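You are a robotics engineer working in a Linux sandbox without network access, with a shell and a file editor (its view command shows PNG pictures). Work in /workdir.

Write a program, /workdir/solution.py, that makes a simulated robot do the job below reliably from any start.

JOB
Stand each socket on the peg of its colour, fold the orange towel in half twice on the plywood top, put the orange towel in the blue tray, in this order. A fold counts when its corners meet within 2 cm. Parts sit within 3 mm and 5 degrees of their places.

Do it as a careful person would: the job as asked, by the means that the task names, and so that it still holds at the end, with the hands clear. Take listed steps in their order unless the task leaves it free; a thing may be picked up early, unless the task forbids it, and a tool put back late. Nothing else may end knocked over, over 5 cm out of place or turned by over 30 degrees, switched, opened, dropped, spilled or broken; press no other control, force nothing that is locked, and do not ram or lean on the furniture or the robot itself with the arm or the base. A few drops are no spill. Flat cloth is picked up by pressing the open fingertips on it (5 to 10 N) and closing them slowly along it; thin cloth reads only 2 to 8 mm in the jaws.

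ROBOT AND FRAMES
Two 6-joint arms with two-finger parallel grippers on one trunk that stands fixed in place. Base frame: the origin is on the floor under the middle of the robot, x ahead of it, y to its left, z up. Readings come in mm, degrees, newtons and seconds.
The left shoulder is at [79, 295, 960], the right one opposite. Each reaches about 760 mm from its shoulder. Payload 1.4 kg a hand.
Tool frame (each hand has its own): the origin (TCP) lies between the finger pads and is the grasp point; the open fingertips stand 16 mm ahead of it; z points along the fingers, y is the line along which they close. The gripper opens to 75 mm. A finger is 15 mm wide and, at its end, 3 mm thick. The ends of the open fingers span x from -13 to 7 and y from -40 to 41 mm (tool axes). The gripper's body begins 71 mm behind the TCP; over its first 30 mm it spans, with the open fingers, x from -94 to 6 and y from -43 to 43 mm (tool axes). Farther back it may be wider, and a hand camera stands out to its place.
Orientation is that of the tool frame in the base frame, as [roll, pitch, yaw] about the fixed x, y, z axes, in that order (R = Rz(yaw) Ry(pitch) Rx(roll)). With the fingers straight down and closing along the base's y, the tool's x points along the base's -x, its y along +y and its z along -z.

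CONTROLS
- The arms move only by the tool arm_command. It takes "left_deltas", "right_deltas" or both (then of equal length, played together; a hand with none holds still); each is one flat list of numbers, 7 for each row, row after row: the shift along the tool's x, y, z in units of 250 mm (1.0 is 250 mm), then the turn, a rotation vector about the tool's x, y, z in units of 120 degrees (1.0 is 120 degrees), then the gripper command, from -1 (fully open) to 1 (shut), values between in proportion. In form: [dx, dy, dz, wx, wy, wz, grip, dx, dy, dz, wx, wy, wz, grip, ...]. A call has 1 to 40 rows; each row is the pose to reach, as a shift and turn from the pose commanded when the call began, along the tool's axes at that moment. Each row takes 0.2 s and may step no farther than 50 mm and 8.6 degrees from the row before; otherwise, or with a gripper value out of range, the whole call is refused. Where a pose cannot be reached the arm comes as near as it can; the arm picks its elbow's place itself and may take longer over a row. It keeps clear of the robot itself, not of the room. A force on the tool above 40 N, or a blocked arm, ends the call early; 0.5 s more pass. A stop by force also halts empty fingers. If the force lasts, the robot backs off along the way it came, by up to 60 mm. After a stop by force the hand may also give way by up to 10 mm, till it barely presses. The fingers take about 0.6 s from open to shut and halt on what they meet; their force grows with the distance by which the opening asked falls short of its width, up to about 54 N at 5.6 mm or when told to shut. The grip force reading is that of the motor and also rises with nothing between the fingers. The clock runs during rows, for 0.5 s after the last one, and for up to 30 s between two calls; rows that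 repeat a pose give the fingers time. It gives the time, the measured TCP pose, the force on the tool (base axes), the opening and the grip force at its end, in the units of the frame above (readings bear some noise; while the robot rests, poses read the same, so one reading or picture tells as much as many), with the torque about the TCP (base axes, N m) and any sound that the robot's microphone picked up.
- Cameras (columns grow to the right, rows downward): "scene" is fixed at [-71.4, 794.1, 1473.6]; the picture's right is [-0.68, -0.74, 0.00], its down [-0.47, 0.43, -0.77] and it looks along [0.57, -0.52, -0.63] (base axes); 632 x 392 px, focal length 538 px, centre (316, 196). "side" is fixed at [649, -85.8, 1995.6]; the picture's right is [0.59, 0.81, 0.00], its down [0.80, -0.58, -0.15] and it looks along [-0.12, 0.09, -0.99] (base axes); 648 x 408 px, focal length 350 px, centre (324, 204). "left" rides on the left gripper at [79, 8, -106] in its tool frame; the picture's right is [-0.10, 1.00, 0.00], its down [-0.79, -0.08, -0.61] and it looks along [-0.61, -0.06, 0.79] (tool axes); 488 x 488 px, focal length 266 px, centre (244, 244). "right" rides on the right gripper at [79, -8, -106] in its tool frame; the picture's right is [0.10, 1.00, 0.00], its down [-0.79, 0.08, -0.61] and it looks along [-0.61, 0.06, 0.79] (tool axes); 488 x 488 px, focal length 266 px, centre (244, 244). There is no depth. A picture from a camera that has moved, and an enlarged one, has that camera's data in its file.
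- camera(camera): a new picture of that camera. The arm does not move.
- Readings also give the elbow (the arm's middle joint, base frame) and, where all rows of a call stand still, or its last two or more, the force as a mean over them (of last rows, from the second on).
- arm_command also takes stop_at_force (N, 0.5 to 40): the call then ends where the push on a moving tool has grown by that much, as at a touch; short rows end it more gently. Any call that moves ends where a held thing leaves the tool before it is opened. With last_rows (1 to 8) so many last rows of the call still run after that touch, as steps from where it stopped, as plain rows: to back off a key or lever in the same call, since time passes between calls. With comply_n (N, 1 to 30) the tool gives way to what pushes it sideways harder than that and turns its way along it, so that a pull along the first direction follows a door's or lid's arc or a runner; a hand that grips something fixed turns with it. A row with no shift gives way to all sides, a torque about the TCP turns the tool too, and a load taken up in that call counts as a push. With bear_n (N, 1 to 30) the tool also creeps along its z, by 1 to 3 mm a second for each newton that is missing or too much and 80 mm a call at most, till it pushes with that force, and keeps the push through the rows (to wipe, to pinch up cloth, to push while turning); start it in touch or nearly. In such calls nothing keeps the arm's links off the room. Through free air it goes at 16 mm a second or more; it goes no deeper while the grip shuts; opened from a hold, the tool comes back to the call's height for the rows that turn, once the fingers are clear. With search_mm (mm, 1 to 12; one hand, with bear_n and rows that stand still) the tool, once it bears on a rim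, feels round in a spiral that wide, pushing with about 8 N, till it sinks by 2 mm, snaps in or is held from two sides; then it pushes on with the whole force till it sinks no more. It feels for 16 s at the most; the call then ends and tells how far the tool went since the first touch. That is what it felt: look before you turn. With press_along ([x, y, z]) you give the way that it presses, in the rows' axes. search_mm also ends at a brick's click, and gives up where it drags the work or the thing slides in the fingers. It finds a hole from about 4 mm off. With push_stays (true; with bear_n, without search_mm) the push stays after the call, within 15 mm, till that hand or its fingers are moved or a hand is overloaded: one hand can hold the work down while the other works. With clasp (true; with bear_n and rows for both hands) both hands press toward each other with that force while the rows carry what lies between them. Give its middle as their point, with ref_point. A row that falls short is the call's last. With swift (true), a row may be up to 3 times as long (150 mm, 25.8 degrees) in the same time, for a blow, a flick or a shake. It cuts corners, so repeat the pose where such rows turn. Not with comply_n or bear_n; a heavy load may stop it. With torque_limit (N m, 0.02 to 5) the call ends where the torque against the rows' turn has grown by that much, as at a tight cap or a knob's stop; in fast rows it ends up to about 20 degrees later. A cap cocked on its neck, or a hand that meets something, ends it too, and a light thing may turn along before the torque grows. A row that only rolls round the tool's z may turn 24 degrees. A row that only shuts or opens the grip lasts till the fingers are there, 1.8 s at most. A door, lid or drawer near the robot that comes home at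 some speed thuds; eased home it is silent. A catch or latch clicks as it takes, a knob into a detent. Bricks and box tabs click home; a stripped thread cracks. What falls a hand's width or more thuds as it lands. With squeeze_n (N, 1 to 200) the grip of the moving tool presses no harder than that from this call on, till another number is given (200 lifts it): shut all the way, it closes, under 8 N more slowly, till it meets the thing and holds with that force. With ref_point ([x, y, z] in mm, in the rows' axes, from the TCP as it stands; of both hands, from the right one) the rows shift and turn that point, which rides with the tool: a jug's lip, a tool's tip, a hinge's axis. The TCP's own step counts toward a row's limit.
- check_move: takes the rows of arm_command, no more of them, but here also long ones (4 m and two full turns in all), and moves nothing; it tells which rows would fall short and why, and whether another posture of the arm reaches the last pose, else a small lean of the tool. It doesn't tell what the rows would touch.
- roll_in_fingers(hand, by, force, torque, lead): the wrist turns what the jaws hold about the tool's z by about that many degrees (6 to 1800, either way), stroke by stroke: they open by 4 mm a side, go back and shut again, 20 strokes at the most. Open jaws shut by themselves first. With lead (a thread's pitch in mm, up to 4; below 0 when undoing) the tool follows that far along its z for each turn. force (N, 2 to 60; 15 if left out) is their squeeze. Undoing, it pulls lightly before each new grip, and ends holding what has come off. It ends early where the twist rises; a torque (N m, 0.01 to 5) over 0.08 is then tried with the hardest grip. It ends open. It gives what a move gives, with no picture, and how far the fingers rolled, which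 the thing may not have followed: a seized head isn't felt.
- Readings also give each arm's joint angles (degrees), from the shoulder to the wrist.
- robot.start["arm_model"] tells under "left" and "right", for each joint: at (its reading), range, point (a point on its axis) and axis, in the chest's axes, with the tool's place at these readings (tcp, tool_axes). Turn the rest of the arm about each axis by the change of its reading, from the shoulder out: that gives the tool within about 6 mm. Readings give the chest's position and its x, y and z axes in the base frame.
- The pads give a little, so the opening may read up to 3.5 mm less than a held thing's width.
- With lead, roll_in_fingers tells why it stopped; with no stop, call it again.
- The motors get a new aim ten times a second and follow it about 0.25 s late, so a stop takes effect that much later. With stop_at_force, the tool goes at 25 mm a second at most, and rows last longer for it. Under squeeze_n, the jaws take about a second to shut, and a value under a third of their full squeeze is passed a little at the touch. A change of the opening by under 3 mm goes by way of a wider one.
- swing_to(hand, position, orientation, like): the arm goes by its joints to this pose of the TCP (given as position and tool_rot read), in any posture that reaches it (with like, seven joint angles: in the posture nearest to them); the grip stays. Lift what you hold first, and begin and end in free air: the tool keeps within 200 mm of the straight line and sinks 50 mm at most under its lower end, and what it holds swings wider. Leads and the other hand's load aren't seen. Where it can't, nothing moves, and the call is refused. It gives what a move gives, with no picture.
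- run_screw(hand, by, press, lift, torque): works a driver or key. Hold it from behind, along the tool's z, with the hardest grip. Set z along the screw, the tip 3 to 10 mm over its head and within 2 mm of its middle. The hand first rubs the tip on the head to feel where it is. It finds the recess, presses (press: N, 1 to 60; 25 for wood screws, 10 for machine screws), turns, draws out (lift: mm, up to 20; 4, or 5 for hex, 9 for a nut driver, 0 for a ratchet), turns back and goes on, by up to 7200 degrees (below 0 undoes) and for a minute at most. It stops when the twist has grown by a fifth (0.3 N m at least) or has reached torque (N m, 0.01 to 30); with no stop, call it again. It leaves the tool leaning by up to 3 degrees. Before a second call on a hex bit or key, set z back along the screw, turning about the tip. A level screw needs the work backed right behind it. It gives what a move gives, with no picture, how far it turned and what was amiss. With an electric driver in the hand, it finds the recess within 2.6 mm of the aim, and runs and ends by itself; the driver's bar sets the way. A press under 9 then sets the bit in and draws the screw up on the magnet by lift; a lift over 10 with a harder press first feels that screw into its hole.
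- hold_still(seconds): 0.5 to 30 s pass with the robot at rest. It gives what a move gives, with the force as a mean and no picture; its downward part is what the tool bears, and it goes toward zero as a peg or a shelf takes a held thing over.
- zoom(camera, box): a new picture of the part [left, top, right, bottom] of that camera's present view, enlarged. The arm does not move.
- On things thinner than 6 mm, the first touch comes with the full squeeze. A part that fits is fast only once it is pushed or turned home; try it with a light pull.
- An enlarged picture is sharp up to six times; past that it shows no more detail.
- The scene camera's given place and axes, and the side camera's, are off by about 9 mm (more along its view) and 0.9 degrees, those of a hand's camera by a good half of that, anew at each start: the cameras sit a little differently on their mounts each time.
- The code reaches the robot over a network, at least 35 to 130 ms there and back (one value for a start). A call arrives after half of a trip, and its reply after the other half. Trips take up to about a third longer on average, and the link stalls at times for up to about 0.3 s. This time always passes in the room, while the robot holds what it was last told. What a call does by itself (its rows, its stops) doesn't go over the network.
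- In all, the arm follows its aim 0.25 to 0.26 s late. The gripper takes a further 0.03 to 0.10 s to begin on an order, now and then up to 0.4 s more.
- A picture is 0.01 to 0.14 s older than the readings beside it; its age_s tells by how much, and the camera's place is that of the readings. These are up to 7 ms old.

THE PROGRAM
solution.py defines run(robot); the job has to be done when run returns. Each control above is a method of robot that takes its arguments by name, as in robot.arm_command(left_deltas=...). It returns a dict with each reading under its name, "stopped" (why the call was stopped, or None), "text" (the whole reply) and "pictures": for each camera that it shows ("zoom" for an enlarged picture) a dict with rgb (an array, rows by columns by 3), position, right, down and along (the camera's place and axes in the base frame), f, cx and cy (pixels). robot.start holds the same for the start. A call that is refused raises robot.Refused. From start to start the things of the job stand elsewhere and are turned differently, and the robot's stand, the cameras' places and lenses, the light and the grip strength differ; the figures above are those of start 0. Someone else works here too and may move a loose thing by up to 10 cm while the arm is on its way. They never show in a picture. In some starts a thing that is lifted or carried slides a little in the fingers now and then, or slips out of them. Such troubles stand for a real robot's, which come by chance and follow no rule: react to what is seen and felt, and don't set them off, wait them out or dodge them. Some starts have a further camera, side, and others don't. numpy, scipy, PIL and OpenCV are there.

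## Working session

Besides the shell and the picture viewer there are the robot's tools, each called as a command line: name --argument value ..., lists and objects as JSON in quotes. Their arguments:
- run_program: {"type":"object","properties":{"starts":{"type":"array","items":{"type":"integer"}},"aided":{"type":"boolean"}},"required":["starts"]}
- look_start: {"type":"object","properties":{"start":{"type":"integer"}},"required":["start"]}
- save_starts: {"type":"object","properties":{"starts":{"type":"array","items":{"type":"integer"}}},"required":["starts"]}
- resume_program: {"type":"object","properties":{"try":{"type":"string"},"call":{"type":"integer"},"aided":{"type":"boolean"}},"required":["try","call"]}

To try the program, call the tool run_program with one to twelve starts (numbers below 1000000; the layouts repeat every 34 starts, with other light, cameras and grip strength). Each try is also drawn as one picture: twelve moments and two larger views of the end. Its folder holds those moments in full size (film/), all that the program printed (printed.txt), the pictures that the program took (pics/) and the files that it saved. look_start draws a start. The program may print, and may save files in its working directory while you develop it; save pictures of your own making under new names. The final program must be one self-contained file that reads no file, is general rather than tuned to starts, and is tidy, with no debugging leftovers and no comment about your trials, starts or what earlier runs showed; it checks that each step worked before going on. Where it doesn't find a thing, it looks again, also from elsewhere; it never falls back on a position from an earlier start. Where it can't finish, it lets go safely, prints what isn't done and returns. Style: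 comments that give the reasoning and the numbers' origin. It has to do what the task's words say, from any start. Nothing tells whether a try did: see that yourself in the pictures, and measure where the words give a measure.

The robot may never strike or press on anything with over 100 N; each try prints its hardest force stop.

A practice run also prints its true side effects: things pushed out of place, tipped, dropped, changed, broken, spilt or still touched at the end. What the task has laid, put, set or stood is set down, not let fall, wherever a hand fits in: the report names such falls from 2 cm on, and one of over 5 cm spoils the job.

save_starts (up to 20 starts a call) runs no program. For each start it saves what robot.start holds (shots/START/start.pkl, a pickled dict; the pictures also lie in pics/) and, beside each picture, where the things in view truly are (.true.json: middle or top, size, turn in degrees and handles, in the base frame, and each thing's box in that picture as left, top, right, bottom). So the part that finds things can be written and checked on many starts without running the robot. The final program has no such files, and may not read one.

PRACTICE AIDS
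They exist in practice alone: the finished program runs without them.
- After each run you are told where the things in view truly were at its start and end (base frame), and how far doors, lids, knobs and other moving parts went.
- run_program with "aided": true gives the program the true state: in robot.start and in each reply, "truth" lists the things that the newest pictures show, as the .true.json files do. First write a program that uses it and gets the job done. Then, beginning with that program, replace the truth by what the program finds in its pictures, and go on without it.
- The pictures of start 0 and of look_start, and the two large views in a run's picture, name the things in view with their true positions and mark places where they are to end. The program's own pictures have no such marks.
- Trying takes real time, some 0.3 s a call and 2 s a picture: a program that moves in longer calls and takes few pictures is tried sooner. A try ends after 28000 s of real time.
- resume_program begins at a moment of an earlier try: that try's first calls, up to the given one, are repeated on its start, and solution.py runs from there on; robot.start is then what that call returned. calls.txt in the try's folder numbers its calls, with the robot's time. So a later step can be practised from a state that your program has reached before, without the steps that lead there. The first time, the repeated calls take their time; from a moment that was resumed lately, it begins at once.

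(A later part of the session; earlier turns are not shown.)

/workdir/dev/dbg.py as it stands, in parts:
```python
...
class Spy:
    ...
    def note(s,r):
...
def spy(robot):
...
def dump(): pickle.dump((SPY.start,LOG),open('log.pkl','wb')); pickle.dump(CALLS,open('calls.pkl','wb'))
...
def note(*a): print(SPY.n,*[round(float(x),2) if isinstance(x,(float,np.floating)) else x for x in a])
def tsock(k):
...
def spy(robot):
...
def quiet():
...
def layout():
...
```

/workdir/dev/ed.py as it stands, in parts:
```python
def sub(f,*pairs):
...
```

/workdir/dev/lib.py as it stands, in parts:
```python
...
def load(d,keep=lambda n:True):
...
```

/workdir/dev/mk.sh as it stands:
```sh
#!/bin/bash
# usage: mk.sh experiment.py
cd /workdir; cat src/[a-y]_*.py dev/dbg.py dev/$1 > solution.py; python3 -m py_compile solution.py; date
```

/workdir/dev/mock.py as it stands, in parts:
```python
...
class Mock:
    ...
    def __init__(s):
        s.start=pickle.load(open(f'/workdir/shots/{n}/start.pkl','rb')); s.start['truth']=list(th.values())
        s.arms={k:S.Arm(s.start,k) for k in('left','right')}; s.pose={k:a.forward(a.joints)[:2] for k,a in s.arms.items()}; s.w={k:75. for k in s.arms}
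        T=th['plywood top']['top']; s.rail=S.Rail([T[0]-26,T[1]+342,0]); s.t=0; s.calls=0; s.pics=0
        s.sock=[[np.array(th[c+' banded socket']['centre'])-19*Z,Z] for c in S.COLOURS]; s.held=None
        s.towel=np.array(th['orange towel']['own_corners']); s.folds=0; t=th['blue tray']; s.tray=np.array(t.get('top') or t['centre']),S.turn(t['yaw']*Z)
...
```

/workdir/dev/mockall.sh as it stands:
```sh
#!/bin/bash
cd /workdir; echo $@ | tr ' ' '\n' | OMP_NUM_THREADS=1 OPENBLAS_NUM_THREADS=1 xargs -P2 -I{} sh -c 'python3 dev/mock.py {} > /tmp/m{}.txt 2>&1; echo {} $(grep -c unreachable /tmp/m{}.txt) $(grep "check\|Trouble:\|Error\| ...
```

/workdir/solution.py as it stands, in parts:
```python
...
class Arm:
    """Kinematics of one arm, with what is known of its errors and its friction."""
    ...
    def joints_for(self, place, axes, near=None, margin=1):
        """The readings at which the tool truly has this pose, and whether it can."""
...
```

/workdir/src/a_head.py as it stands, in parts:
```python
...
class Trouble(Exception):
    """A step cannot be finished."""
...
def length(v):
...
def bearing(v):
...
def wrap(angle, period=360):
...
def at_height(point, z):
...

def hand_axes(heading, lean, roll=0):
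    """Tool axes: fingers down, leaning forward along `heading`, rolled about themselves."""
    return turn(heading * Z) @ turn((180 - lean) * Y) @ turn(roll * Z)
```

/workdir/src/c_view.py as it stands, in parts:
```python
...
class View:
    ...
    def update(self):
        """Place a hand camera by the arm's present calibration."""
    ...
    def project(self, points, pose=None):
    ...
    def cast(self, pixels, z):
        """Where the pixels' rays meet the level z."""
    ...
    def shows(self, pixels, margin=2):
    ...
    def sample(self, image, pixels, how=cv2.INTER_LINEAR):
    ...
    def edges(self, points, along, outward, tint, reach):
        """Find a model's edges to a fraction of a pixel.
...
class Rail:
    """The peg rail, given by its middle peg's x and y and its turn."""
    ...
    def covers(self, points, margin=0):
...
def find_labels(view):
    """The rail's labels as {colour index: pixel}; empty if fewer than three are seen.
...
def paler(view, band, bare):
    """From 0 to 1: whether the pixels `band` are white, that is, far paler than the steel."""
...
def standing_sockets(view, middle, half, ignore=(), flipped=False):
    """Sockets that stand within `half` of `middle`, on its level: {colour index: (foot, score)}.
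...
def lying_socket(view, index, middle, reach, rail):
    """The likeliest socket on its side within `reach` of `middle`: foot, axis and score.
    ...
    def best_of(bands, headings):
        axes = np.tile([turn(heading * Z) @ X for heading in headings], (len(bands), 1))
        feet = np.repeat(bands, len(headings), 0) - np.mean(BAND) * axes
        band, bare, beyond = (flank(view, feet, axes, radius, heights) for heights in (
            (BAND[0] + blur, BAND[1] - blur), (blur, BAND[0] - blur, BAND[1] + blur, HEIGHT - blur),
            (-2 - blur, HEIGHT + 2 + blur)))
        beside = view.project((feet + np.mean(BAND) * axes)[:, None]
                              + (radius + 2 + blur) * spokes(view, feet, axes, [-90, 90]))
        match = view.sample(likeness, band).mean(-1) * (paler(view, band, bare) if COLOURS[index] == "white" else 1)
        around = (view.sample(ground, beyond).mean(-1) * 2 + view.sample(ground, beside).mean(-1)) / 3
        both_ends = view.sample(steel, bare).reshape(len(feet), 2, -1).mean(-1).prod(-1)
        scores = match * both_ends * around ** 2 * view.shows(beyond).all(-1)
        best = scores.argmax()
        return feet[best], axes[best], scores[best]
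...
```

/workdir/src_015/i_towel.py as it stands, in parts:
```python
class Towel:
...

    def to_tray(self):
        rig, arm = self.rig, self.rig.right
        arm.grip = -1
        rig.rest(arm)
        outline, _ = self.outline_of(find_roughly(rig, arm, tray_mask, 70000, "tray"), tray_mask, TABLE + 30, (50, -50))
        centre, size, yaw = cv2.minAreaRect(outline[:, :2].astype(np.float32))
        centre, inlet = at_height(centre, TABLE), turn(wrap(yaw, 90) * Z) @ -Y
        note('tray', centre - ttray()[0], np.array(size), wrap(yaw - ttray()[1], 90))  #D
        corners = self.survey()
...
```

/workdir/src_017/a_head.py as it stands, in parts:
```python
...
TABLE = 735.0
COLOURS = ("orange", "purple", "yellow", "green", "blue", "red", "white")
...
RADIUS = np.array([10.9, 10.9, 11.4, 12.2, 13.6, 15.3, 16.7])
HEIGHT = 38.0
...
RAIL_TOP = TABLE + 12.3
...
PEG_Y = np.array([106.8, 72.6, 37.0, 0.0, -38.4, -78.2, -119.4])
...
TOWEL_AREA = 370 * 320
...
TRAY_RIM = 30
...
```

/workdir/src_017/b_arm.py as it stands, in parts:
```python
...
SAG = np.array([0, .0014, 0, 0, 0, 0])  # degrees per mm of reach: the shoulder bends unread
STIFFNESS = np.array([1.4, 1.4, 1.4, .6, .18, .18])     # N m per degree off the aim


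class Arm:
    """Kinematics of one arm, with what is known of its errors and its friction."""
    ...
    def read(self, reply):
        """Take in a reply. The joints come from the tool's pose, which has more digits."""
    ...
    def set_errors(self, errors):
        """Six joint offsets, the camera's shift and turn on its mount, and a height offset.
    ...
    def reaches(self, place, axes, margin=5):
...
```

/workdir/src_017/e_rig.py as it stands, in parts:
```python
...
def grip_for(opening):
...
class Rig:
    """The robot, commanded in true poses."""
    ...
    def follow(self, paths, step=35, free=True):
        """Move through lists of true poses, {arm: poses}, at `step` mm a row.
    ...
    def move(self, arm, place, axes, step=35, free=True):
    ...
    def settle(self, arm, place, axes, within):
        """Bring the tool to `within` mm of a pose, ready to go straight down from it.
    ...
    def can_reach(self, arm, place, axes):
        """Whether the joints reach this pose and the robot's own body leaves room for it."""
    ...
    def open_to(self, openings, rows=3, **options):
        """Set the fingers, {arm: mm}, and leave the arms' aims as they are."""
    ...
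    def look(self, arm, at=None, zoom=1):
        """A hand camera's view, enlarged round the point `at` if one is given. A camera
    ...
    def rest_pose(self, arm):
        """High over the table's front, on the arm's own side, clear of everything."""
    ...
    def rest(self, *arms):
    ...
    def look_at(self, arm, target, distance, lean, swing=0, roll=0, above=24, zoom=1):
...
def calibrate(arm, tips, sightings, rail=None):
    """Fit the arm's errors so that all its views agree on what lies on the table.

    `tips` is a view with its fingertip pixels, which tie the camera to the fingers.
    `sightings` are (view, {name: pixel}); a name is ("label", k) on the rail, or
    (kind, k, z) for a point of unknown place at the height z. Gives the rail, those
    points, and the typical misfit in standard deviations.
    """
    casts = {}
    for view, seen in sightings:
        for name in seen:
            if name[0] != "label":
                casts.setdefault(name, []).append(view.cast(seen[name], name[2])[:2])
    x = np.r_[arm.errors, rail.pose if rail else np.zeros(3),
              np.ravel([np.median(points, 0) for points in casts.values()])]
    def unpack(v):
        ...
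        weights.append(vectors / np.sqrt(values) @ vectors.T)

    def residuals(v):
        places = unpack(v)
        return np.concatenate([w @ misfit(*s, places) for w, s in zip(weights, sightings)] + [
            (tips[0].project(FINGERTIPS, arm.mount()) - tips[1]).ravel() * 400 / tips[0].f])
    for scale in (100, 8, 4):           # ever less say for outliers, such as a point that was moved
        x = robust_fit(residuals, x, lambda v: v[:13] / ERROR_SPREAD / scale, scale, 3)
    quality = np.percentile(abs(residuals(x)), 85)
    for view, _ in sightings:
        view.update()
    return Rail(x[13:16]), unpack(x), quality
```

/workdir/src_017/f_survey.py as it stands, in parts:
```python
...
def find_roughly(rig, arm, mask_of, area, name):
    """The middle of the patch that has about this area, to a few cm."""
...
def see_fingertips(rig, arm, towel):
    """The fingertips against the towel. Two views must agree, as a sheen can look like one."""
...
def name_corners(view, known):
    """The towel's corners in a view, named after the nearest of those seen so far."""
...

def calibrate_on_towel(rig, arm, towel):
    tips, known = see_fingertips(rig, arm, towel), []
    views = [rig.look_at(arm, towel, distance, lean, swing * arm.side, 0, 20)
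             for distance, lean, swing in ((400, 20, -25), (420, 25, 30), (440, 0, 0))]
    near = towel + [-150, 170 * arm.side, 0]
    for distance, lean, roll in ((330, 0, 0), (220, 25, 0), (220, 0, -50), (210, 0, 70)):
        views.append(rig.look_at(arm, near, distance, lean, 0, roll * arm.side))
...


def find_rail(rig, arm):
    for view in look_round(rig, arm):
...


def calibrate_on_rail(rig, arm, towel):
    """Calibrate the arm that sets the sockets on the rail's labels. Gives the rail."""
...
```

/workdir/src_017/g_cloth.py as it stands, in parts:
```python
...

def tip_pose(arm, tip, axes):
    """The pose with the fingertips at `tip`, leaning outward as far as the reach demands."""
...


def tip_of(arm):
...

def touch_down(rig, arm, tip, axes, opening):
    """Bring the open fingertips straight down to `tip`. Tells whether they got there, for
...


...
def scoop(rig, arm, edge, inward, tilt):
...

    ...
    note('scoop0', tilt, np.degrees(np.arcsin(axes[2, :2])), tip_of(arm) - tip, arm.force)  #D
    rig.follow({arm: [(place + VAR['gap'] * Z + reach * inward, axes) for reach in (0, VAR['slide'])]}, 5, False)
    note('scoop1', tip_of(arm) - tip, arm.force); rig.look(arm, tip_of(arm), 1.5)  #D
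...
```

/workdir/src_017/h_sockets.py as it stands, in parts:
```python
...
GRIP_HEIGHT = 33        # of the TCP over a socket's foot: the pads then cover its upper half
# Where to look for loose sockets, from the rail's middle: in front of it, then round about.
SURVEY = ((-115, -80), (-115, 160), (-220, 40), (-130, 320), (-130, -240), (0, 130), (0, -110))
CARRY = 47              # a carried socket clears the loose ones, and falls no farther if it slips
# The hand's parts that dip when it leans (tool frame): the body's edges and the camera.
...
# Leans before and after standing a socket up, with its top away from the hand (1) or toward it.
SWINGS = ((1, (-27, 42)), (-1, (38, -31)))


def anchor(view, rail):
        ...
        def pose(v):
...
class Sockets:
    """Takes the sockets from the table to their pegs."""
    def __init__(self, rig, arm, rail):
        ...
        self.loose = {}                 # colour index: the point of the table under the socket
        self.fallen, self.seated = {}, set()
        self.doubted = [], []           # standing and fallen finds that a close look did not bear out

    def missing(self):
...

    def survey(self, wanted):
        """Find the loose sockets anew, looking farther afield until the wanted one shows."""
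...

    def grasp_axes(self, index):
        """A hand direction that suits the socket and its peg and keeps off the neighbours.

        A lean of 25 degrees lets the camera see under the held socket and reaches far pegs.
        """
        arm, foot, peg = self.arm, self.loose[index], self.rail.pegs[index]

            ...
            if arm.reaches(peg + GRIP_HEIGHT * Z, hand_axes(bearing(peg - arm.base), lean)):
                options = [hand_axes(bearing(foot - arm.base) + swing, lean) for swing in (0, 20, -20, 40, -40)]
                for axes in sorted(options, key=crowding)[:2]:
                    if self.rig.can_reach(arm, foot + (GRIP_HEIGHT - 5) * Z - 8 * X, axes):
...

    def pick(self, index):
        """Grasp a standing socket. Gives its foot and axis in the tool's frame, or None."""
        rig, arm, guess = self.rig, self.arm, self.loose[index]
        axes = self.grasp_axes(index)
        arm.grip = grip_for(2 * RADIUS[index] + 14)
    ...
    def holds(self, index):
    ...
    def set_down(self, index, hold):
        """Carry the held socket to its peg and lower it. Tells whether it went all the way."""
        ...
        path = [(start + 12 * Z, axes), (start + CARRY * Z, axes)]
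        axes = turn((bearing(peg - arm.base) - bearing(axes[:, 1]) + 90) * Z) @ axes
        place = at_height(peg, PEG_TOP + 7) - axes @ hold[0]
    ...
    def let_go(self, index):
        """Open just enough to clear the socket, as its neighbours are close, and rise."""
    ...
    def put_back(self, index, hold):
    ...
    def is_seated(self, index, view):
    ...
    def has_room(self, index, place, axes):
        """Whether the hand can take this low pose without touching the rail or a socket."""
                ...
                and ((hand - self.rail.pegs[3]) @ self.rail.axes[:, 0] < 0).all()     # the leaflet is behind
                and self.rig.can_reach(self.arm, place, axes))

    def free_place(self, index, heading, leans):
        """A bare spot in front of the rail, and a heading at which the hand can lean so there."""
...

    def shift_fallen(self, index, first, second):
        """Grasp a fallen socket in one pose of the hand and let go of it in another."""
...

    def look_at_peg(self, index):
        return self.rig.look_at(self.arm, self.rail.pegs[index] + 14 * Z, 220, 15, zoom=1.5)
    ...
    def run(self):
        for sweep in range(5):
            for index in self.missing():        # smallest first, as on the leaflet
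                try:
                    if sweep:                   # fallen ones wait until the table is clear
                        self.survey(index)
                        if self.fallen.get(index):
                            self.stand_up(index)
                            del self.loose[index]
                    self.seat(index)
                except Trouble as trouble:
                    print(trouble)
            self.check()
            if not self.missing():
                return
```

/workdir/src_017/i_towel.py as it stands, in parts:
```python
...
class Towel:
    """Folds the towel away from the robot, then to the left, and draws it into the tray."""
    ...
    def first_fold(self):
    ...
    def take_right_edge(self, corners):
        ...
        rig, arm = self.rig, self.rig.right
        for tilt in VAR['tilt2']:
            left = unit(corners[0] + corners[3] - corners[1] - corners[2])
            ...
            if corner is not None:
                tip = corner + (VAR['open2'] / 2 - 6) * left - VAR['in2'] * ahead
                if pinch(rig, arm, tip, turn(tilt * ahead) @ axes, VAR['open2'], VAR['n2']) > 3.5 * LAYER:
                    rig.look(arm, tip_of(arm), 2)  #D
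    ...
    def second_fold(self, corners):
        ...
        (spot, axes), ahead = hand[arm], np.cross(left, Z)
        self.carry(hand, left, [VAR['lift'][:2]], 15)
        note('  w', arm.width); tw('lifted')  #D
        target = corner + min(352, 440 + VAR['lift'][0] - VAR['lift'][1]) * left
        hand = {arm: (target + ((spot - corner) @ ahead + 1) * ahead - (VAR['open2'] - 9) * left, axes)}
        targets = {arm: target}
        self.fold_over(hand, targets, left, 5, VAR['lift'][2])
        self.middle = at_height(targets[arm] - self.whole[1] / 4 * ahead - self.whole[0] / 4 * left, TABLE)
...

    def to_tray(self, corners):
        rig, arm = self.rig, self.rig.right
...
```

View /workdir/view/a.png

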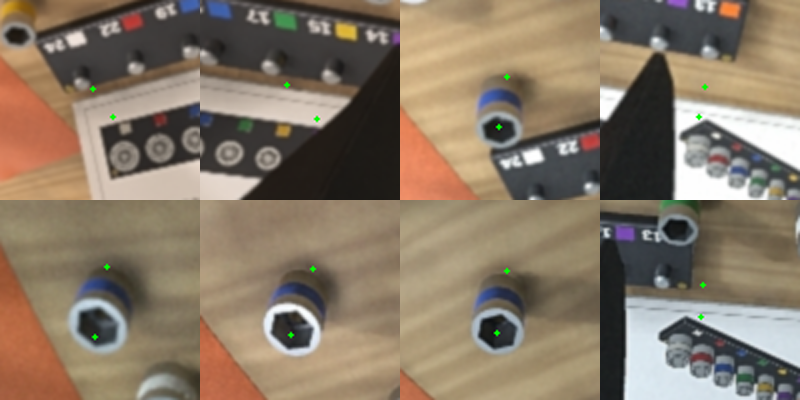

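```bash
cd /workdir && cat > /tmp/e.py <<'EOF'
exec(open('/workdir/dev/ed.py').read())
sub('c_view.py',
'''        match = view.sample(likeness, band).mean(-1) * (paler(view, band, bare) if COLOURS[index] == "white" else 1)
''','''        match = view.sample(likeness, band).mean(-1)
        if COLOURS[index] == "white":   # counts for less, as paper and glints are white too
            match *= .6 * paler(view, band, bare)
''')
s=open('/workdir/src/h_sockets.py').read()
def cut(a,b): return s[s.index(a):s.index(b)]
sub('h_sockets.py',
'''SWINGS = ((1, (-27, 42)), (-1, (38, -31)))
''','''SWINGS = ((1, (-27, 42)), (-1, (38, -31)))
UPRIGHT, FALLEN, FLIPPED = range(3)
''',
'''        self.fallen, self.seated = {}, set()
        self.doubted = [], []           # standing and fallen finds that a close look did not bear out
''','''        self.posture, self.seated = {}, set()
        self.doubted = []               # (index, posture, point) that a close look did not bear out
''',
cut('    def survey(self','    def grasp_axes'),
'''    def doubt(self, index):
        self.doubted.append((index, self.posture[index], self.loose[index]))

    def finds(self, view, middle):
        """What may be missing sockets in a view: colour index, posture, point and score."""
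        for posture in UPRIGHT, FLIPPED:
            seated = self.rail.pegs[list(self.seated)]
            for index, (foot, score) in standing_sockets(view, middle, (160, 190), seated, posture == FLIPPED).items():
                raised = view.cast(view.project(foot + HEIGHT * Z), RAIL_TOP + HEIGHT) - HEIGHT * Z
                # From afar an upright socket can pass for a flipped one, so that is a last resort.
                yield (index, posture, raised if self.rail.covers(raised) else foot,
                       score * (.29 if posture == FLIPPED else 1))
        for index in self.missing():
            foot, axis, score = lying_socket(view, index, middle, 180, self.rail)
            if score > .3:
                yield index, FALLEN, foot + HEIGHT / 2 * axis - RADIUS[index] * Z, score

    def survey(self, wanted):
        """Find the loose sockets anew, looking farther afield until the wanted one shows."""
        self.loose, self.posture, scores = {}, {}, dict.fromkeys(self.missing(), 0)
        for number, (x, y, distance) in enumerate(SURVEY):
            middle = self.rail.spot(x, y)
            view = self.rig.look_at(self.arm, middle, distance, 10, above=18)
            for index, posture, spot, score in self.finds(view, middle):
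                score *= .25 ** sum(other[:2] == (index, posture) and length(spot - other[2]) < 15
                                    for other in self.doubted)
                if score > scores.get(index, np.inf):
                    self.loose[index], self.posture[index], scores[index] = spot, posture, score
            if number and scores[wanted] >= .3:
                break
        note('survey', number, {k: p for k, p in self.posture.items() if p}, {k: (int(length((p - tsock(k))[:2])), round(float(scores[k]), 1)) for k, p in self.loose.items()})  #D

''',
'''# Where to look for loose sockets, from the rail's middle: in front of it, then round about.
SURVEY = ((-115, -80), (-115, 160), (-220, 40), (-130, 320), (-130, -240), (0, 130), (0, -110))
''','''# Where to look for loose sockets, from the rail's middle, and from how far: first in front
# of it, then round about, then more closely.
SURVEY = ((-115, -80, 330), (-115, 160, 330), (-220, 40, 330), (-130, 320, 330), (-130, -240, 330),
          (0, 130, 300), (0, -110, 300), (-50, 0, 230), (-140, 110, 230), (-140, -60, 230))
''',
'''    def grasp_axes(self, index):
''','''    def grasp_axes(self, index, attempt):
''',
'''        A lean of 25 degrees lets the camera see under the held socket and reaches far pegs.
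''','''        A lean of 25 degrees lets the camera see under the held socket and reaches far pegs.
        Each attempt prefers another side, in case the light hid the socket's edges.
''',
'''for swing in (0, 20, -20, 40, -40)]
''','''
                           for swing in np.roll((0, 20, -20, 40, -40), -(attempt % 3))]
''',
'''    def pick(self, index):''','''    def pick(self, index, attempt):''',
'self.grasp_axes(index)','self.grasp_axes(index, attempt)',
cut('    def shift_fallen','    def look_at_peg'),
'''    def shift(self, index, first, second):
        """Grasp a socket in one pose of the hand and let go of it in another."""
        rig, arm = self.rig, self.arm
        arm.grip = grip_for(2 * RADIUS[index] + 18)
        rig.move(arm, first[0] + 80 * Z, first[1])
        rig.settle(arm, first[0] + 40 * Z, first[1], 2.5)
        rig.move(arm, *first, 9, False)
        rig.open_to({arm: 0}, 2)
        note('  fallen held', arm.width, arm.pose()[0] - first[0], arm.force)  #D
        if self.holds(index):
            rig.follow({arm: [(place + CARRY * Z, axes) for place, axes in (first, second)]}, 25)
        if self.holds(index):
            rig.move(arm, *second, 6, False)
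            note('  fallen put', arm.width, arm.pose()[0] - second[0], arm.force)  #D
        rig.open_to({arm: 2 * RADIUS[index] + 12}, 4)
        place, axes = arm.pose()
        rig.follow({arm: [(place + 20 * Z - 15 * axes[:, 2], axes), (place + 100 * Z, axes)]}, 15)

    def swing(self, index, grasp, end, axis, lean):
        """Grasp a socket, swing the hand to `lean`, and set it down on the rim of that `end`."""
        place, axes = grasp
        spot, heading = self.free_place(index, bearing(axes[:, 1]) - 90, [lean])
        swing = hand_axes(heading, lean) @ axes.T
        rim = RADIUS[index] * length((swing @ axis)[:2])
        note('  swing', lean, spot, heading)  #D
        self.shift(index, grasp, (spot + (rim - 1) * Z + swing @ (place - end), swing @ axes))

    def stand_up(self, index):
        """Put a fallen socket back on its foot.

        The gripper's body and the camera leave the hand a swing of only 69 degrees over the
        table. That does: from 21 degrees a socket rocks onto its foot, as it topples at 30.
        Where there is no room for the swing, the socket is laid somewhere else instead.
        """
        spot = self.loose[index]
        view = self.rig.look_at(self.arm, spot + 12 * Z, 230, -5, zoom=2)
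        foot, axis, score = lying_socket(view, index, spot, 45, self.rail)
        note('fallen', index, score, foot, axis, tsock(index) + 19 * Z)  #D
        if score < .25:
            return self.doubt(index)
        # Beside the rail a finger has no room, so it is made to roll the socket off as it shuts.
        for side in np.outer([1, -1], np.cross(axis, Z)):
            foot = foot - 5 * side * self.rail.covers(foot + 24 * axis + (RADIUS[index] + 12) * side)

        def grasp(sense, lean):         # the fingers reach 7 mm past the widest part
            axes = hand_axes(bearing(sense * axis), lean)
            return foot + 24 * axis + 9 * axes[:, 2] / axes[2, 2], axes
        for sense, leans in SWINGS:
            if self.has_room(index, *grasp(sense, leans[0])):
                return self.swing(index, grasp(sense, leans[0]), foot, axis, leans[1])
        for lean in 5, 25, -10:
            for sense, leans in SWINGS:
                place, axes = grasp(sense, lean)
                if self.has_room(index, place, axes):
                    spot, heading = self.free_place(index, bearing(sense * axis), leans)
                    note('  shift', leans, spot, heading)  #D
                    height = place[2] - foot[2] + RADIUS[index]
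                    return self.shift(index, (place, axes), (spot + height * Z, hand_axes(heading, lean)))
        raise Trouble(f"the hand has no room at the fallen {COLOURS[index]} socket")

    def tip_over(self, index):
        """Lay a socket that stands on its head on its side, from where it can be stood up."""
        spot = self.loose[index]
        view = self.rig.look_at(self.arm, spot + 20 * Z, 200, 15, zoom=2)
        found = standing_sockets(view, spot, (25, 25), flipped=True)
        if index not in found or index in standing_sockets(view, spot, (25, 25)):
            return self.doubt(index)
        head = found[index][0]
        note('flipped', index, head - tsock(index))  #D
        for heading in sorted(range(-90, 91, 15), key=abs):
            for before, after in (38, -22), (-20, 40):
                grasp = head + 28 * Z, hand_axes(heading, before)
                if self.has_room(index, *grasp):
                    return self.swing(index, grasp, head, Z, after)
        raise Trouble(f"the hand has no room at the flipped {COLOURS[index]} socket")

    def bring(self, index, attempt):
        """Take an upright socket to its peg. Tells whether it is then seen to sit there."""
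        peg = self.rail.pegs[index]
        if length(self.loose[index] - peg) < 12 and self.is_seated(index, self.look_at_peg(index)):
            return True
        hold, placed = self.pick(index, attempt), False
        try:
            placed = hold and self.set_down(index, hold)
        finally:
            if not hold:
                self.doubt(index)
            elif not placed and self.holds(index):
                self.put_back(index, hold)
            self.let_go(index)
        return (length(self.arm.pose()[0] - peg) < 100
                and self.is_seated(index, self.rig.look(self.arm, peg + 14 * Z, 2)))

    def seat(self, index, may_turn):
        """Work at one socket, looking afresh after each step, until it sits on its peg."""
        for attempt in range(6 if may_turn else 3):
            if attempt or index not in self.loose:
                self.survey(index)
            posture = self.posture.get(index)
            if posture == UPRIGHT:
                if self.bring(index, attempt):
                    self.seated.add(index)
                    del self.loose[index]
                    return
            elif posture == FALLEN and may_turn:
                self.stand_up(index)
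            elif posture == FLIPPED and may_turn:
                self.tip_over(index)
            else:
                return

''',
'''                    if sweep:                   # fallen ones wait until the table is clear
                        self.survey(index)
                        if self.fallen.get(index):
                            self.stand_up(index)
                            del self.loose[index]
                    self.seat(index)
''','''                    self.seat(index, sweep > 0)     # fallen ones wait until the table is clear
''',
'''            if not self.missing():
                return
''','''            if not self.missing():
                return
        raise Trouble("not on their pegs: " + ", ".join(COLOURS[index] for index in self.missing()))
''','for sweep in range(5):','for sweep in range(4):')
EOF
python3 /tmp/e.py; sed -i 's/lean) $/lean)/' src/h_sockets.py; grep -n "  *$" src/*.py | head
```

```text
(no output)
```

```bash
cd /workdir && cat > /tmp/e.py <<'EOF'
exec(open('/workdir/dev/ed.py').read())
s=open('/workdir/src/f_survey.py').read()
def cut(a,b): return s[s.index(a):s.index(b) if b else None]
sub('f_survey.py',
cut('def calibrate_on_towel','def find_rail'),
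'''def sight_towel(rig, arm, towel):
    """The towel's corners from many sides: sightings for `calibrate`, and no rail."""
    views = [rig.look_at(arm, towel, distance, lean, swing * arm.side, 0, 20)
             for distance, lean, swing in ((400, 20, -25), (420, 25, 30), (440, 0, 0))]
    near, known = towel + [-150, 170 * arm.side, 0], []         # about the nearest corner
    for distance, lean, roll in ((330, 0, 0), (220, 25, 0), (220, 0, -50), (210, 0, 70)):
        views.append(rig.look_at(arm, near, distance, lean, 0, roll * arm.side))
    return [(view, name_corners(view, known)) for view in views], None


''',
cut('def calibrate_on_rail',None),
'''def sight_rail(rig, arm):
    """The rail's labels from many sides: sightings for `calibrate`, and the rail roughly."""
    rail, sightings = find_rail(rig, arm), []
    for label, distance, lean, swing, roll, above in (
            (3, 340, 15, 0, 0, 24), (3, 270, 10, 0, 45, 24), (3, 270, 10, 0, -45, 24),
            (1, 210, 25, -25, 0, 24), (5, 210, 25, 25, 0, 24), (5, 330, 25, 25, 0, 12),
            (1, 330, 25, -25, 0, 12)):
        view = rig.look_at(arm, rail.labels[label], distance, lean, swing, roll, above)
        sightings.append((view, {("label", k): pixel for k, pixel in find_labels(view).items()}))
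    return sightings, rail


def get_ready(rig, arm):
    """Calibrate an arm where it needs to be most exact: the left one on the rail, the right
    one on the towel. Gives the rail and the towel's middle."""
    for limit in 1.2, 2, 4:             # a sound fit is off by under one standard deviation
        arm.set_errors(np.zeros(13))
        towel = find_roughly(rig, arm, cloth_mask, TOWEL_AREA, "towel")
        tips = see_fingertips(rig, arm, towel)
        sightings, rail = sight_rail(rig, arm) if arm is rig.left else sight_towel(rig, arm, towel)
        sightings = [(view, seen) for view, seen in sightings if seen]
        rail, misfit = calibrate(arm, tips, sightings, rail)
        note('rail' if arm is rig.left else 'cal', [len(s[1]) for s in sightings], arm.errors, misfit)  #D
        if len(sightings) >= 4 and misfit < limit:
            return rail, towel
    raise Trouble(f"the {arm.name} hand's pictures do not agree with each other")


''')
sub('e_rig.py','''Gives the rail, those
    points, and the typical misfit in standard deviations.''','''Gives the rail and the
    typical misfit in standard deviations.''',
'''    quality = np.percentile(abs(residuals(x)), 85)
    for view, _ in sightings:
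        view.update()
    return Rail(x[13:16]), unpack(x), quality
''','''    return Rail(x[13:16]), np.percentile(abs(residuals(x)), 85)
''')
sub('g_cloth.py',"place + VAR['gap'] * Z + reach","place - Z + reach")
sub('i_towel.py',
"for tilt in VAR['tilt2']:","for tilt in 4.3, 3, 2, 1:",
"""(VAR['open2'] / 2 - 6) * left - VAR['in2'] * ahead""","""(50 / 2 - 6) * left - 90 * ahead""",
"VAR['open2'], VAR['n2'])","50, 7)",
"[VAR['lift'][:2]]","[(60, 85)]",
"min(352, 440 + VAR['lift'][0] - VAR['lift'][1]) * left","(self.whole[0] - 16) * left",
"(VAR['open2'] - 9) * left","(50 - 9 - VAR['bias']) * left",
"VAR['lift'][2]","100",
"def to_tray(self, corners):","def to_tray(self):")
open('/workdir/src/y_main.py','w').write('''# ---------------------------------------------------------------- the job

def withdraw(rig):
    """Lower any cloth that is still held, let go of it, and take both hands clear."""
    holding = [arm for arm in rig.arms if arm.grip == grip_for(0)]
    if holding:
        rig.follow({arm: [(arm.pose()[0] - max(tip_of(arm)[2] - TABLE - TRAY_RIM, 0) * Z, arm.pose()[1])]
                    for arm in holding}, 10, False)
        rig.open_to({arm: 45 for arm in holding}, 4)
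    for arm in rig.arms:
        place, axes = arm.pose()
        rig.follow({arm: [(at_height(place, max(place[2], TABLE + 110)), axes), rig.rest_pose(arm)]})


def run(robot):
    rig = Rig(robot)
    undone = ["the sockets on their pegs", "the first fold", "the second fold", "the towel in the tray"]
    try:
        rig.rest(*rig.arms)
        Sockets(rig, rig.left, get_ready(rig, rig.left)[0]).run()
        undone.pop(0)
        rig.rest(rig.left)
        towel = Towel(rig, get_ready(rig, rig.right)[1])
        corners = towel.first_fold()
        undone.pop(0)
        towel.second_fold(corners)
        undone.pop(0)
        towel.to_tray()
        print("The job is done.")
    except Exception as trouble:        # whatever it was, the hands still have to let go
        print(f"Stopped: {trouble}. Not done: {', '.join(undone)}.")
    try:
        withdraw(rig)
    except (Trouble, robot.Refused) as trouble:
        print(f"The hands may not be clear: {trouble}.")
''')
EOF
python3 /tmp/e.py; cat > dev/e16.py <<'EOF'
STARTS=[136,137,138,139,140,141,142,143,144,145,146,147]
_run=run; _srun=Sockets.run
def stage(S,k):
    # practice only: leave one socket in an awkward posture
    rig,arm=S.rig,S.arm; index=[2,0,6,4,1,5,3,6,0,2,5,4][k]; kind=['beside','flip','on','flip'][k%4]; note('STAGE',kind,index)
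    for i in range(7):
        if i!=index: S.seat(i,False)
    S.survey(index); foot=S.loose[index]
    for h in sorted(range(-90,91,15),key=abs):
        g=foot+28*Z,hand_axes(h,38)
        if S.has_room(index,*g): S.swing(index,g,foot,Z,-22); break
    for _ in range(3):
        S.survey(index); spot=S.loose[index]
        if S.posture[index]!=FALLEN: break
        foot,axis,score=lying_socket(rig.look_at(arm,spot+12*Z,230,-5,zoom=2),index,spot,45,S.rail)
        if kind=='flip':
            keep=lying_socket; globals()['lying_socket']=lambda *a:(foot+38*axis,-axis,1)
            try: S.stand_up(index)
            finally: globals()['lying_socket']=keep
        else:
            h=wrap(bearing(axis),180); place=foot+19*axis+9*Z
            to=S.rail.spot(-41-RADIUS[index],PEG_Y[index])+(RADIUS[index]+16)*Z if kind=='beside' else S.rail.spot(-29,PEG_Y[index])+(RADIUS[index]+21)*Z
            S.shift(index,(place,hand_axes(h,5)),(to,hand_axes(88*(1 if k%8<4 else -1),5))); break
    note('STAGED',SPY.tr[COLOURS[index]+' banded socket']); S.loose={}
def srun(S):
    try: stage(S,K)
    except Exception:
        import traceback; print(traceback.format_exc())
    try: _srun(S)
    except Exception:
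        import traceback; print(traceback.format_exc())
Sockets.run=srun
def run(robot):
    global VAR,K
    s=spy(robot); quiet()
    K=k=([x%34 for x in STARTS]+[layout()]).index(layout())%12
    VAR=dict(bias=(5,8)[k%2],slide=(32,24,40)[k%3],tilt3=64); print(k,VAR)
    try: _run(s)
    finally: dump()
EOF
bash dev/mk.sh e16.py; python3 dev/mock.py 0 | grep -v "hover\|seat\|down\|held" | cut -c1-150 | head -70
```

```text
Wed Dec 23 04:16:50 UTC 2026
0 {'bias': 5, 'slide': 32, 'tilt3': 64}
24 rail [7, 7, 6, 7, 7, 7, 7] [-0. -0. -0. -0.  0.  0. -0.  0.  0.  0. -0.  0.  0.] 0.07
24 STAGE beside 2
28 survey 1 {} {2: (1, 1.0), 4: (1, 1.0), 1: (1, 1.0), 3: (0, 1.0), 0: (1, 1.0), 6: (1, 1.0), 5: (1, 1.0)}
111 survey 1 {} {2: (1, 1.0)}
113   swing -22 [384.1 222.  735. ] 0
119   fallen put 21.8 [ 0. -0. -0.] [0 0 0]
125 survey 1 {2: 1} {2: (56, 0.7)}
133   fallen put 21.8 [ 0. -0. -0.] [0 0 0]
135 STAGED {'name': 'yellow banded socket', 'centre': [406.0, 165.0, 754.0], 'size': [23.0, 22.0, 38.0], 'yaw': 175.0, 'tilt': 0, 'foot_top_z': [735.0
139 survey 1 {2: 1} {2: (216, 1.0)}
147 check {0, 1, 3, 4, 5, 6}
149 fallen 2 1.0 [500.1 339.7 746.4] [0. 1. 0.] [406. 165. 754.]
152   shift (-27, 42) [444. 342. 735.] 90
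158   fallen put 21.8 [-0. -0. -0.] [0 0 0]
164 survey 1 {2: 1} {2: (175, 1.0)}
166 fallen 2 1.0 [443.7 318.7 746.4] [-0.  1.  0.] [406. 165. 754.]
168   swing 42 [444. 342. 735.] -90
the left arm does not reach far enough
180 check {0, 1, 3, 4, 5, 6}
182 fallen 2 0 None None [406. 165. 754.]
202 survey 9 {} {}
210 check {0, 1, 3, 4, 5, 6}
230 survey 9 {} {}
238 check {0, 1, 3, 4, 5, 6}
Traceback (most recent call last):
  File "/workdir/solution.py", line 1810, in srun
    try: _srun(S)
         ~~~~~^^^
  File "/workdir/solution.py", line 1432, in run
    raise Trouble("not on their pegs: " + ", ".join(COLOURS[index] for index in self.missing()))
S.Trouble: not on their pegs: yellow

259 cal [2, 4, 3, 4, 3, 2, 3] [-0.   0.   0.  -0.  -0.  -0.  -0.  -0.  -0.  -0.   0.   0.   0.5] 0.12
263 towel [367. 314. 367. 312.]
268   at [ 0. -0. -1.]
269   touch [-0.1  0.1 -1.1] -0.02 [0 0 0]
270   pinch left 2.4 [-0.1  0.1 -1.1]
274   at [ 0.  0. -1.]
275   touch [-0.1 -0.  -1.1] 0.02 [0 0 0]
276   pinch right 2.4 [-0.1 -0.  -1.1]
280   far right 2.4 [-21.8   1.1   0. ]
281   far left 2.4 [-20.9  -0.7   0. ]
282   laid [-0.  0.  8.] [-0. -0.  8.]
283 laid [[350, 129, 736], [395, -238, 736], [710, -200, 736], [664, 167, 736]] 749.0
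290 GAP fold1 [-314  -38    0] [-315  -38    0] [664 167 736] 0.99 749.0
292 towel [366. 158. 366. 158.]
294   corner [ 0. -2.  0.]
297   at [ 0.  0. -1.]
298   touch [-0.1 -0.  -1.1] 4.26 [0 0 0]
299   pinch right 4.8 [-0.1 -0.  -1.1]
302   w 4.8
303 raised [[350, 129, 736], [395, -238, 736], [710, -200, 736], [664, 167, 736]] 749.0
304   w 4.8
305 lifted [[350, 129, 736], [395, -238, 736], [710, -200, 736], [664, 167, 736]] 749.0
307   far right 4.8 [ 0.6 18.1  0. ]
308   laid [-0. -0. 13.]
309 laid [[350, 129, 736], [395, -238, 736], [710, -200, 736], [664, 167, 736]] 749.0
314 GAP fold2 [-314  -38    0] [-269 -405    0] [  46 -367    0] [664 167 736] 0.99 749.0
316 towel [182. 158. 182. 158.]
326 tray [ 0.7  0.1 -4. ] [264.5 263.6   0. ] 0.09
328 towel [182. 158. 182. 158.]
328 room 133.0
332   at [-0. -0. -1.]
333 scoop0 64 [ 0. 64.] [-0.  -0.  -1.1] [0 0 0]
334 scoop1 [-0.  32.  -2.1] [0 0 0]
337   pinch right 7.5 [-0.  32.  -2.1]
339 GAP pinched [-314  -38    0] [-269 -405    0] [  46 -367    0] [664 167 736] 0.99 749.0
343 GAP rim [-314  -38    0] [-269 -405    0] [  46 -367    0] [664 167 736] 0.99 749.0
344   w 7.5
```

```bash
cd /workdir && cat > /tmp/e.py <<'EOF'
exec(open('/workdir/dev/ed.py').read())
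s=open('/workdir/src/h_sockets.py').read()
def cut(a,b): return s[s.index(a):s.index(b) if b else None]
sub('a_head.py','''def hand_axes(''','''def heading_of(axes):
    return wrap(bearing(axes[:, 1]) - 90)


def hand_axes(''')
sub('h_sockets.py','bearing(axes[:, 1]) - 90, [lean]','heading_of(axes), [lean]',
'- bearing(axes[:, 1]) + 90)','- heading_of(axes))',
cut('''        if self.holds(index):
            rig.follow({arm: [(place + CARRY''','    def swing('),
'''        # By way of the mean heading, since the wrist cannot turn round through the back.
        halfway = (first[0] + second[0]) / 2, hand_axes((heading_of(first[1]) + heading_of(second[1])) / 2, 5)
        try:
            if self.holds(index):
                rig.follow({arm: [(place + CARRY * Z, axes) for place, axes in (first, halfway, second)]}, 25)
            if self.holds(index):
                rig.move(arm, *second, 6, False)
                note('  fallen put', arm.width, arm.pose()[0] - second[0], arm.force)  #D
        finally:
            rig.open_to({arm: 2 * RADIUS[index] + 12}, 4)
            place, axes = arm.pose()
            rig.follow({arm: [(place + 20 * Z - 15 * axes[:, 2], axes), (place + 100 * Z, axes)]}, 15)

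''')
EOF
python3 /tmp/e.py; bash dev/mk.sh e16.py; bash dev/mockall.sh 0 1 2 3 4 5 6 7 8 9 10 11; grep -h "STAGE \|fallen [0-9]\|flipped\|swing\|shift\|done" /tmp/m1.txt /tmp/m2.txt /tmp/m3.txt | cut -c1-100
```

```text
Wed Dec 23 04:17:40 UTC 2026
1 0 S.Trouble: the left arm does not reach far enough 139 check {0, 1, 2, 3, 4, 5, 6} 276 inside [-43.5 -37.9 -43.2 -40.2]
0 0 147 check {0, 1, 3, 4, 5, 6} 199 check {0, 1, 2, 3, 4, 5, 6} 317 inside [-37. -44.7 -40.2 -45.6]
2 0 S.Trouble: the left arm does not reach far enough 139 check {0, 1, 2, 3, 4, 5, 6} 280 inside [-43.7 -37.8 -43.3 -38.2]
3 0 179 check {0, 1, 2, 3, 5, 6} 231 check {0, 1, 2, 3, 4, 5, 6} 363 inside [-29.8 -22.9 -30.3 -24.7]
4 0 S.Trouble: the left arm does not reach far enough 137 check {0, 1, 2, 3, 4, 5, 6} 274 inside [-33. -24.3 -34.9 -24.7]
5 0 180 check {0, 1, 2, 3, 4, 6} 232 check {0, 1, 2, 3, 4, 5, 6} 350 inside [-24.8 -33.2 -24.5 -33.4]
6 0 S.Trouble: the left arm does not reach far enough 138 check {0, 1, 2, 3, 4, 5, 6} 252 inside [-42. -40. -40. -42.]
7 0 179 check {0, 1, 2, 3, 4, 5} 232 check {0, 1, 2, 3, 4, 5, 6} 346 inside [-30.5 -22.8 -32.7 -23.1]
8 0 148 check {1, 2, 3, 4, 5, 6} 200 check {0, 1, 2, 3, 4, 5, 6} 318 inside [-35.6 -26.6 -36.8 -26.6]
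10 0 S.Trouble: the left arm does not reach far enough 136 check {0, 1, 2, 3, 4, 6} 188 check {0, 1, 2, 3, 4, 5, 6} 302 inside [-44.5 -39. -44.6 -38.9]
9 0 181 check {0, 1, 3, 4, 5, 6} 234 check {0, 1, 2, 3, 4, 5, 6} 352 inside [-15.3 -20.7 -15.6 -22.9]
11 0 144 check {0, 1, 2, 3, 5, 6} 214 check {0, 1, 2, 3, 4, 5, 6} 332 inside [-43.7 -38. -43.7 -39.9]
24 STAGE flip 0
113   swing -22 [434.1 351.9 735. ] 0
    if S.has_room(index,*g): S.swing(index,g,foot,Z,-22); break
  File "/workdir/solution.py", line 1332, in swing
    self.shift(index, grasp, (spot + (rim - 1) * Z + swing @ (place - end), swing @ axes))
  File "/workdir/solution.py", line 1316, in shift
The job is done.
24 STAGE on 6
114   swing -22 [434. 312. 735.] 0
    if S.has_room(index,*g): S.swing(index,g,foot,Z,-22); break
  File "/workdir/solution.py", line 1332, in swing
    self.shift(index, grasp, (spot + (rim - 1) * Z + swing @ (place - end), swing @ axes))
  File "/workdir/solution.py", line 1316, in shift
The job is done.
24 STAGE flip 4
113   swing -22 [333.9 462.1 735. ] 0
129 fallen 4 1 [370.6 460.3 748.6] [-1. -0. -0.] [347. 504. 754.]
131   swing -31 [333.9 462.1 735. ] 0
145 fallen 4 1 [370.6 460.3 748.6] [-1. -0. -0.] [347. 504. 754.]
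147   swing -31 [333.9 462.1 735. ] 0
161 fallen 4 1 [370.6 460.3 748.6] [-1. -0. -0.] [347. 504. 754.]
163   swing -31 [333.9 462.1 735. ] 0
181 fallen 4 1.0 [332.6 460.3 748.6] [1. 0. 0.] [347. 504. 754.]
184   shift (-27, 42) [333.9 462.1 735. ] 0
198 fallen 4 1.0 [310.6 460.1 748.6] [1. 0. 0.] [347. 504. 754.]
200   swing 42 [333.9 462.1 735. ] 0
The job is done.
```

```bash
cd /workdir && sed -n 1316p solution.py; python3 - <<'EOF'
exec(open('/workdir/dev/lib.py').read())
st=pickle.load(open('/workdir/shots/1/start.pkl','rb')); a=Arm(st,'left'); print(a.limits.T)
for z in (20,47,67,100,120): print(z,a.joints_for(np.array([434,352,735.+z]),hand_axes(0,-22)))
EOF
```

```text
                rig.follow({arm: [(place + CARRY * Z, axes) for place, axes in (first, halfway, second)]}, 25)
[[-148.  -88.    2.  -88.    2. -118.]
 [ 173.  118.  175.   88.  178.  118.]]
20 (array([-6.24, 71.06, 52.24, 78.61, 92.33, -5.78]), np.True_)
47 (array([-6.24, 68.16, 51.67, 82.07, 92.33, -5.78]), np.True_)
67 (array([-6.24, 66.36, 50.58, 84.97, 92.33, -5.78]), np.True_)
100 (array([-6.24, 64.11, 47.38, 87.  , 92.33, -5.78]), False)
120 (array([-6.24, 63.28, 44.43, 87.  , 92.33, -5.78]), False)
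```

```bash
cd /workdir && python3 dev/mock.py 1 "
_f=S.Rig.follow
def f(s,paths,*a):
    try: return _f(s,paths,*a)
    except S.Trouble:
        for arm,P in paths.items():
            print(arm.joints)
            for p,A in P: print(p,S.heading_of(A),A[:,2],arm.joints_for(p,A))
        os._exit(0)
S.Rig.follow=f; sys.stdout.reconfigure(line_buffering=True)"
```

```text
[ -6.8  26.5 136.4 -20.7  85.8  -5.4]
[438.1 336.9 810. ] 0.0 [ 0.6  0.  -0.8] (array([ -6.8,  16.9, 134.3,  -9. ,  85.8,  -5.4]), np.True_)
[448.2 344.4 807.2] 0.0 [ 0.1  0.  -1. ] (array([-6.1, 39.5, 90.8, 44.7, 89.5, -6.1]), np.True_)
[458.3 351.9 804.4] 0.0 [-0.4  0.  -0.9] (array([-5.9, 79.4, 23.6, 87. , 92.2, -5.5]), False)
```

```bash
cd /workdir && cat > /tmp/e.py <<'EOF'
exec(open('/workdir/dev/ed.py').read())
sub('h_sockets.py','(spot + (rim - 1) * Z + swing @ (place - end), swing @ axes)','(spot + (rim - 1 + swing[2] @ (place - end)) * Z, swing @ axes)',
'''                and self.rig.can_reach(self.arm, place, axes))''','''                and self.arm.reaches(place + CARRY * Z, axes, 1)
                and self.rig.can_reach(self.arm, place, axes))''',
'''            rig.follow({arm: [(place + 20 * Z - 15 * axes[:, 2], axes), (place + 100 * Z, axes)]}, 15)''',
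'''            rig.follow({arm: [(place + 20 * Z - 15 * axes[:, 2], axes), (place + CARRY * Z, axes),
                              (place + 100 * Z, hand_axes(heading_of(axes), 5))]}, 15)''',
'''        rig.move(arm, first[0] + 80 * Z, first[1])
''','''        rig.follow({arm: [(first[0] + 100 * Z, hand_axes(heading_of(first[1]), 5)), (first[0] + CARRY * Z, first[1])]})
''')
EOF
python3 /tmp/e.py; bash dev/mk.sh e16.py; bash dev/mockall.sh 1 2 4 6 10 11
```

```text
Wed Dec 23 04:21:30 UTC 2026
2 0 145 check {0, 1, 2, 3, 4, 5} 197 check {0, 1, 2, 3, 4, 5, 6} 338 inside [-43.7 -37.8 -43.3 -38.2]
1 0 181 check {1, 2, 3, 4, 5, 6} 234 check {0, 1, 2, 3, 4, 5, 6} 371 inside [-43.5 -37.9 -43.2 -40.2]
6 0 S.Trouble: the left arm does not reach far enough 132 check {0, 1, 2, 3, 4, 5, 6} 246 inside [-42. -40. -40. -42.]
4 0 144 check {0, 2, 3, 4, 5, 6} 179 check {0, 1, 2, 3, 4, 5, 6} 316 inside [-33. -24.3 -34.9 -24.7]
11 0 194 check {0, 1, 2, 3, 5, 6} 229 check {0, 1, 2, 3, 4, 5, 6} 347 inside [-43.7 -38. -43.7 -39.9]
10 0 146 check {0, 1, 2, 3, 4, 6} 240 check {0, 1, 2, 3, 4, 6} 334 check {0, 1, 2, 3, 4, 6} 428 check {0, 1, 2, 3, 4, 6} S.Trouble: not on their pegs: red 542 inside [-44.5 -39. -44.6 -38.9]
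```

```bash
cd /workdir && grep -A12 Traceback /tmp/m6.txt | grep -v "\^" | cut -c1-140; grep -A16 STAGED /tmp/m10.txt | grep -v seat | cut -c1-120;  grep "fallen\|survey\|shift" /tmp/m10.txt | sed -n 6,14p | cut -c1-100
```

```text
Traceback (most recent call last):
  File "/workdir/solution.py", line 1817, in srun
    try: stage(S,K)
  File "/workdir/solution.py", line 1802, in stage
    if S.has_room(index,*g): S.swing(index,g,foot,Z,-22); break
  File "/workdir/solution.py", line 1334, in swing
    self.shift(index, grasp, (spot + (rim - 1 + swing[2] @ (place - end)) * Z, swing @ axes))
  File "/workdir/solution.py", line 1308, in shift
    rig.follow({arm: [(first[0] + 100 * Z, hand_axes(heading_of(first[1]), 5)), (first[0] + CARRY * Z, first[1])]})
134 STAGED {'name': 'red banded socket', 'centre': [355.0, 494.0, 754.0], 'size': [31.0, 29.0, 38.0], 'yaw': 67.0, 'tilt
138 survey 1 {5: 1} {5: (294, 0.9)}
146 check {0, 1, 2, 3, 4, 6}
148 fallen 5 0.92 [521.8 226.7 762.6] [0. 1. 0.] [355. 494. 754.]
151   shift (-27, 42) [443.9 262.  735. ] 90
155   fallen held 0.0 [ 0. -0. -0.] [0 0 0]
161 survey 1 {5: 1} {5: (294, 0.9)}
163 fallen 5 0.93 [521.8 226.7 762.6] [0. 1. 0.] [355. 494. 754.]
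130   fallen held 29.6 [ 0.  0. -0.] [0 0 0]
132   fallen put 29.6 [ 0.  0. -0.] [0 0 0]
138 survey 1 {5: 1} {5: (294, 0.9)}
148 fallen 5 0.92 [521.8 226.7 762.6] [0. 1. 0.] [355. 494. 754.]
151   shift (-27, 42) [443.9 262.  735. ] 90
155   fallen held 0.0 [ 0. -0. -0.] [0 0 0]
161 survey 1 {5: 1} {5: (294, 0.9)}
163 fallen 5 0.93 [521.8 226.7 762.6] [0. 1. 0.] [355. 494. 754.]
166   shift (-27, 42) [443.9 262.  735. ] 90
```

```bash
cd /workdir && cat > /tmp/e.py <<'EOF'
exec(open('/workdir/dev/ed.py').read())
s=open('/workdir/src/g_cloth.py').read()
blk=s[s.index('def tip_pose'):s.index('def touch_down')]; t=s[s.index('TIP = '):s.index('def tip_pose')]
sub('g_cloth.py',t+blk,'')
open('/workdir/src/b_arm.py','a').write(blk)
sub('b_arm.py','off the aim\n\n\n','off the aim\n'+t)
sub('h_sockets.py','(place + 100 * Z, hand_axes(heading_of(axes), 5))]','above(place, axes)]',
'''(first[0] + 100 * Z, hand_axes(heading_of(first[1]), 5))''','above(*first)',
'''        rig, arm = self.rig, self.arm
        arm.grip = grip_for(2 * RADIUS[index] + 18)
''','''        rig, arm = self.rig, self.arm

        def above(place, axes):
            return tip_pose(arm, place + 85 * Z, hand_axes(heading_of(axes), 5))
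        arm.grip = grip_for(2 * RADIUS[index] + 18)
''')
EOF
python3 /tmp/e.py; bash dev/mk.sh e16.py; bash dev/mockall.sh 6 0 3 5 7 8 9
```

```text
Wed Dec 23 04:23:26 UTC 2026
0 0 147 check {0, 1, 3, 4, 5, 6} 199 check {0, 1, 2, 3, 4, 5, 6} 317 inside [-37. -44.7 -40.2 -45.6]
6 0 147 check {0, 1, 2, 4, 5, 6} 241 check {0, 1, 2, 4, 5, 6} 335 check {0, 1, 2, 4, 5, 6} 429 check {0, 1, 2, 4, 5, 6} S.Trouble: not on their pegs: green 543 inside [-42. -40. -40. -42.]
3 0 179 check {0, 1, 2, 3, 5, 6} 214 check {0, 1, 2, 3, 4, 5, 6} 346 inside [-29.8 -22.9 -30.3 -24.7]
5 0 180 check {0, 1, 2, 3, 4, 6} 215 check {0, 1, 2, 3, 4, 5, 6} 333 inside [-24.8 -33.2 -24.5 -33.4]
7 0 179 check {0, 1, 2, 3, 4, 5} 215 check {0, 1, 2, 3, 4, 5, 6} 329 inside [-30.5 -22.8 -32.7 -23.1]
8 0 148 check {1, 2, 3, 4, 5, 6} 200 check {0, 1, 2, 3, 4, 5, 6} 318 inside [-35.6 -26.6 -36.8 -26.6]
9 0 181 check {0, 1, 3, 4, 5, 6} 217 check {0, 1, 2, 3, 4, 5, 6} 335 inside [-15.3 -20.7 -15.6 -22.9]
```

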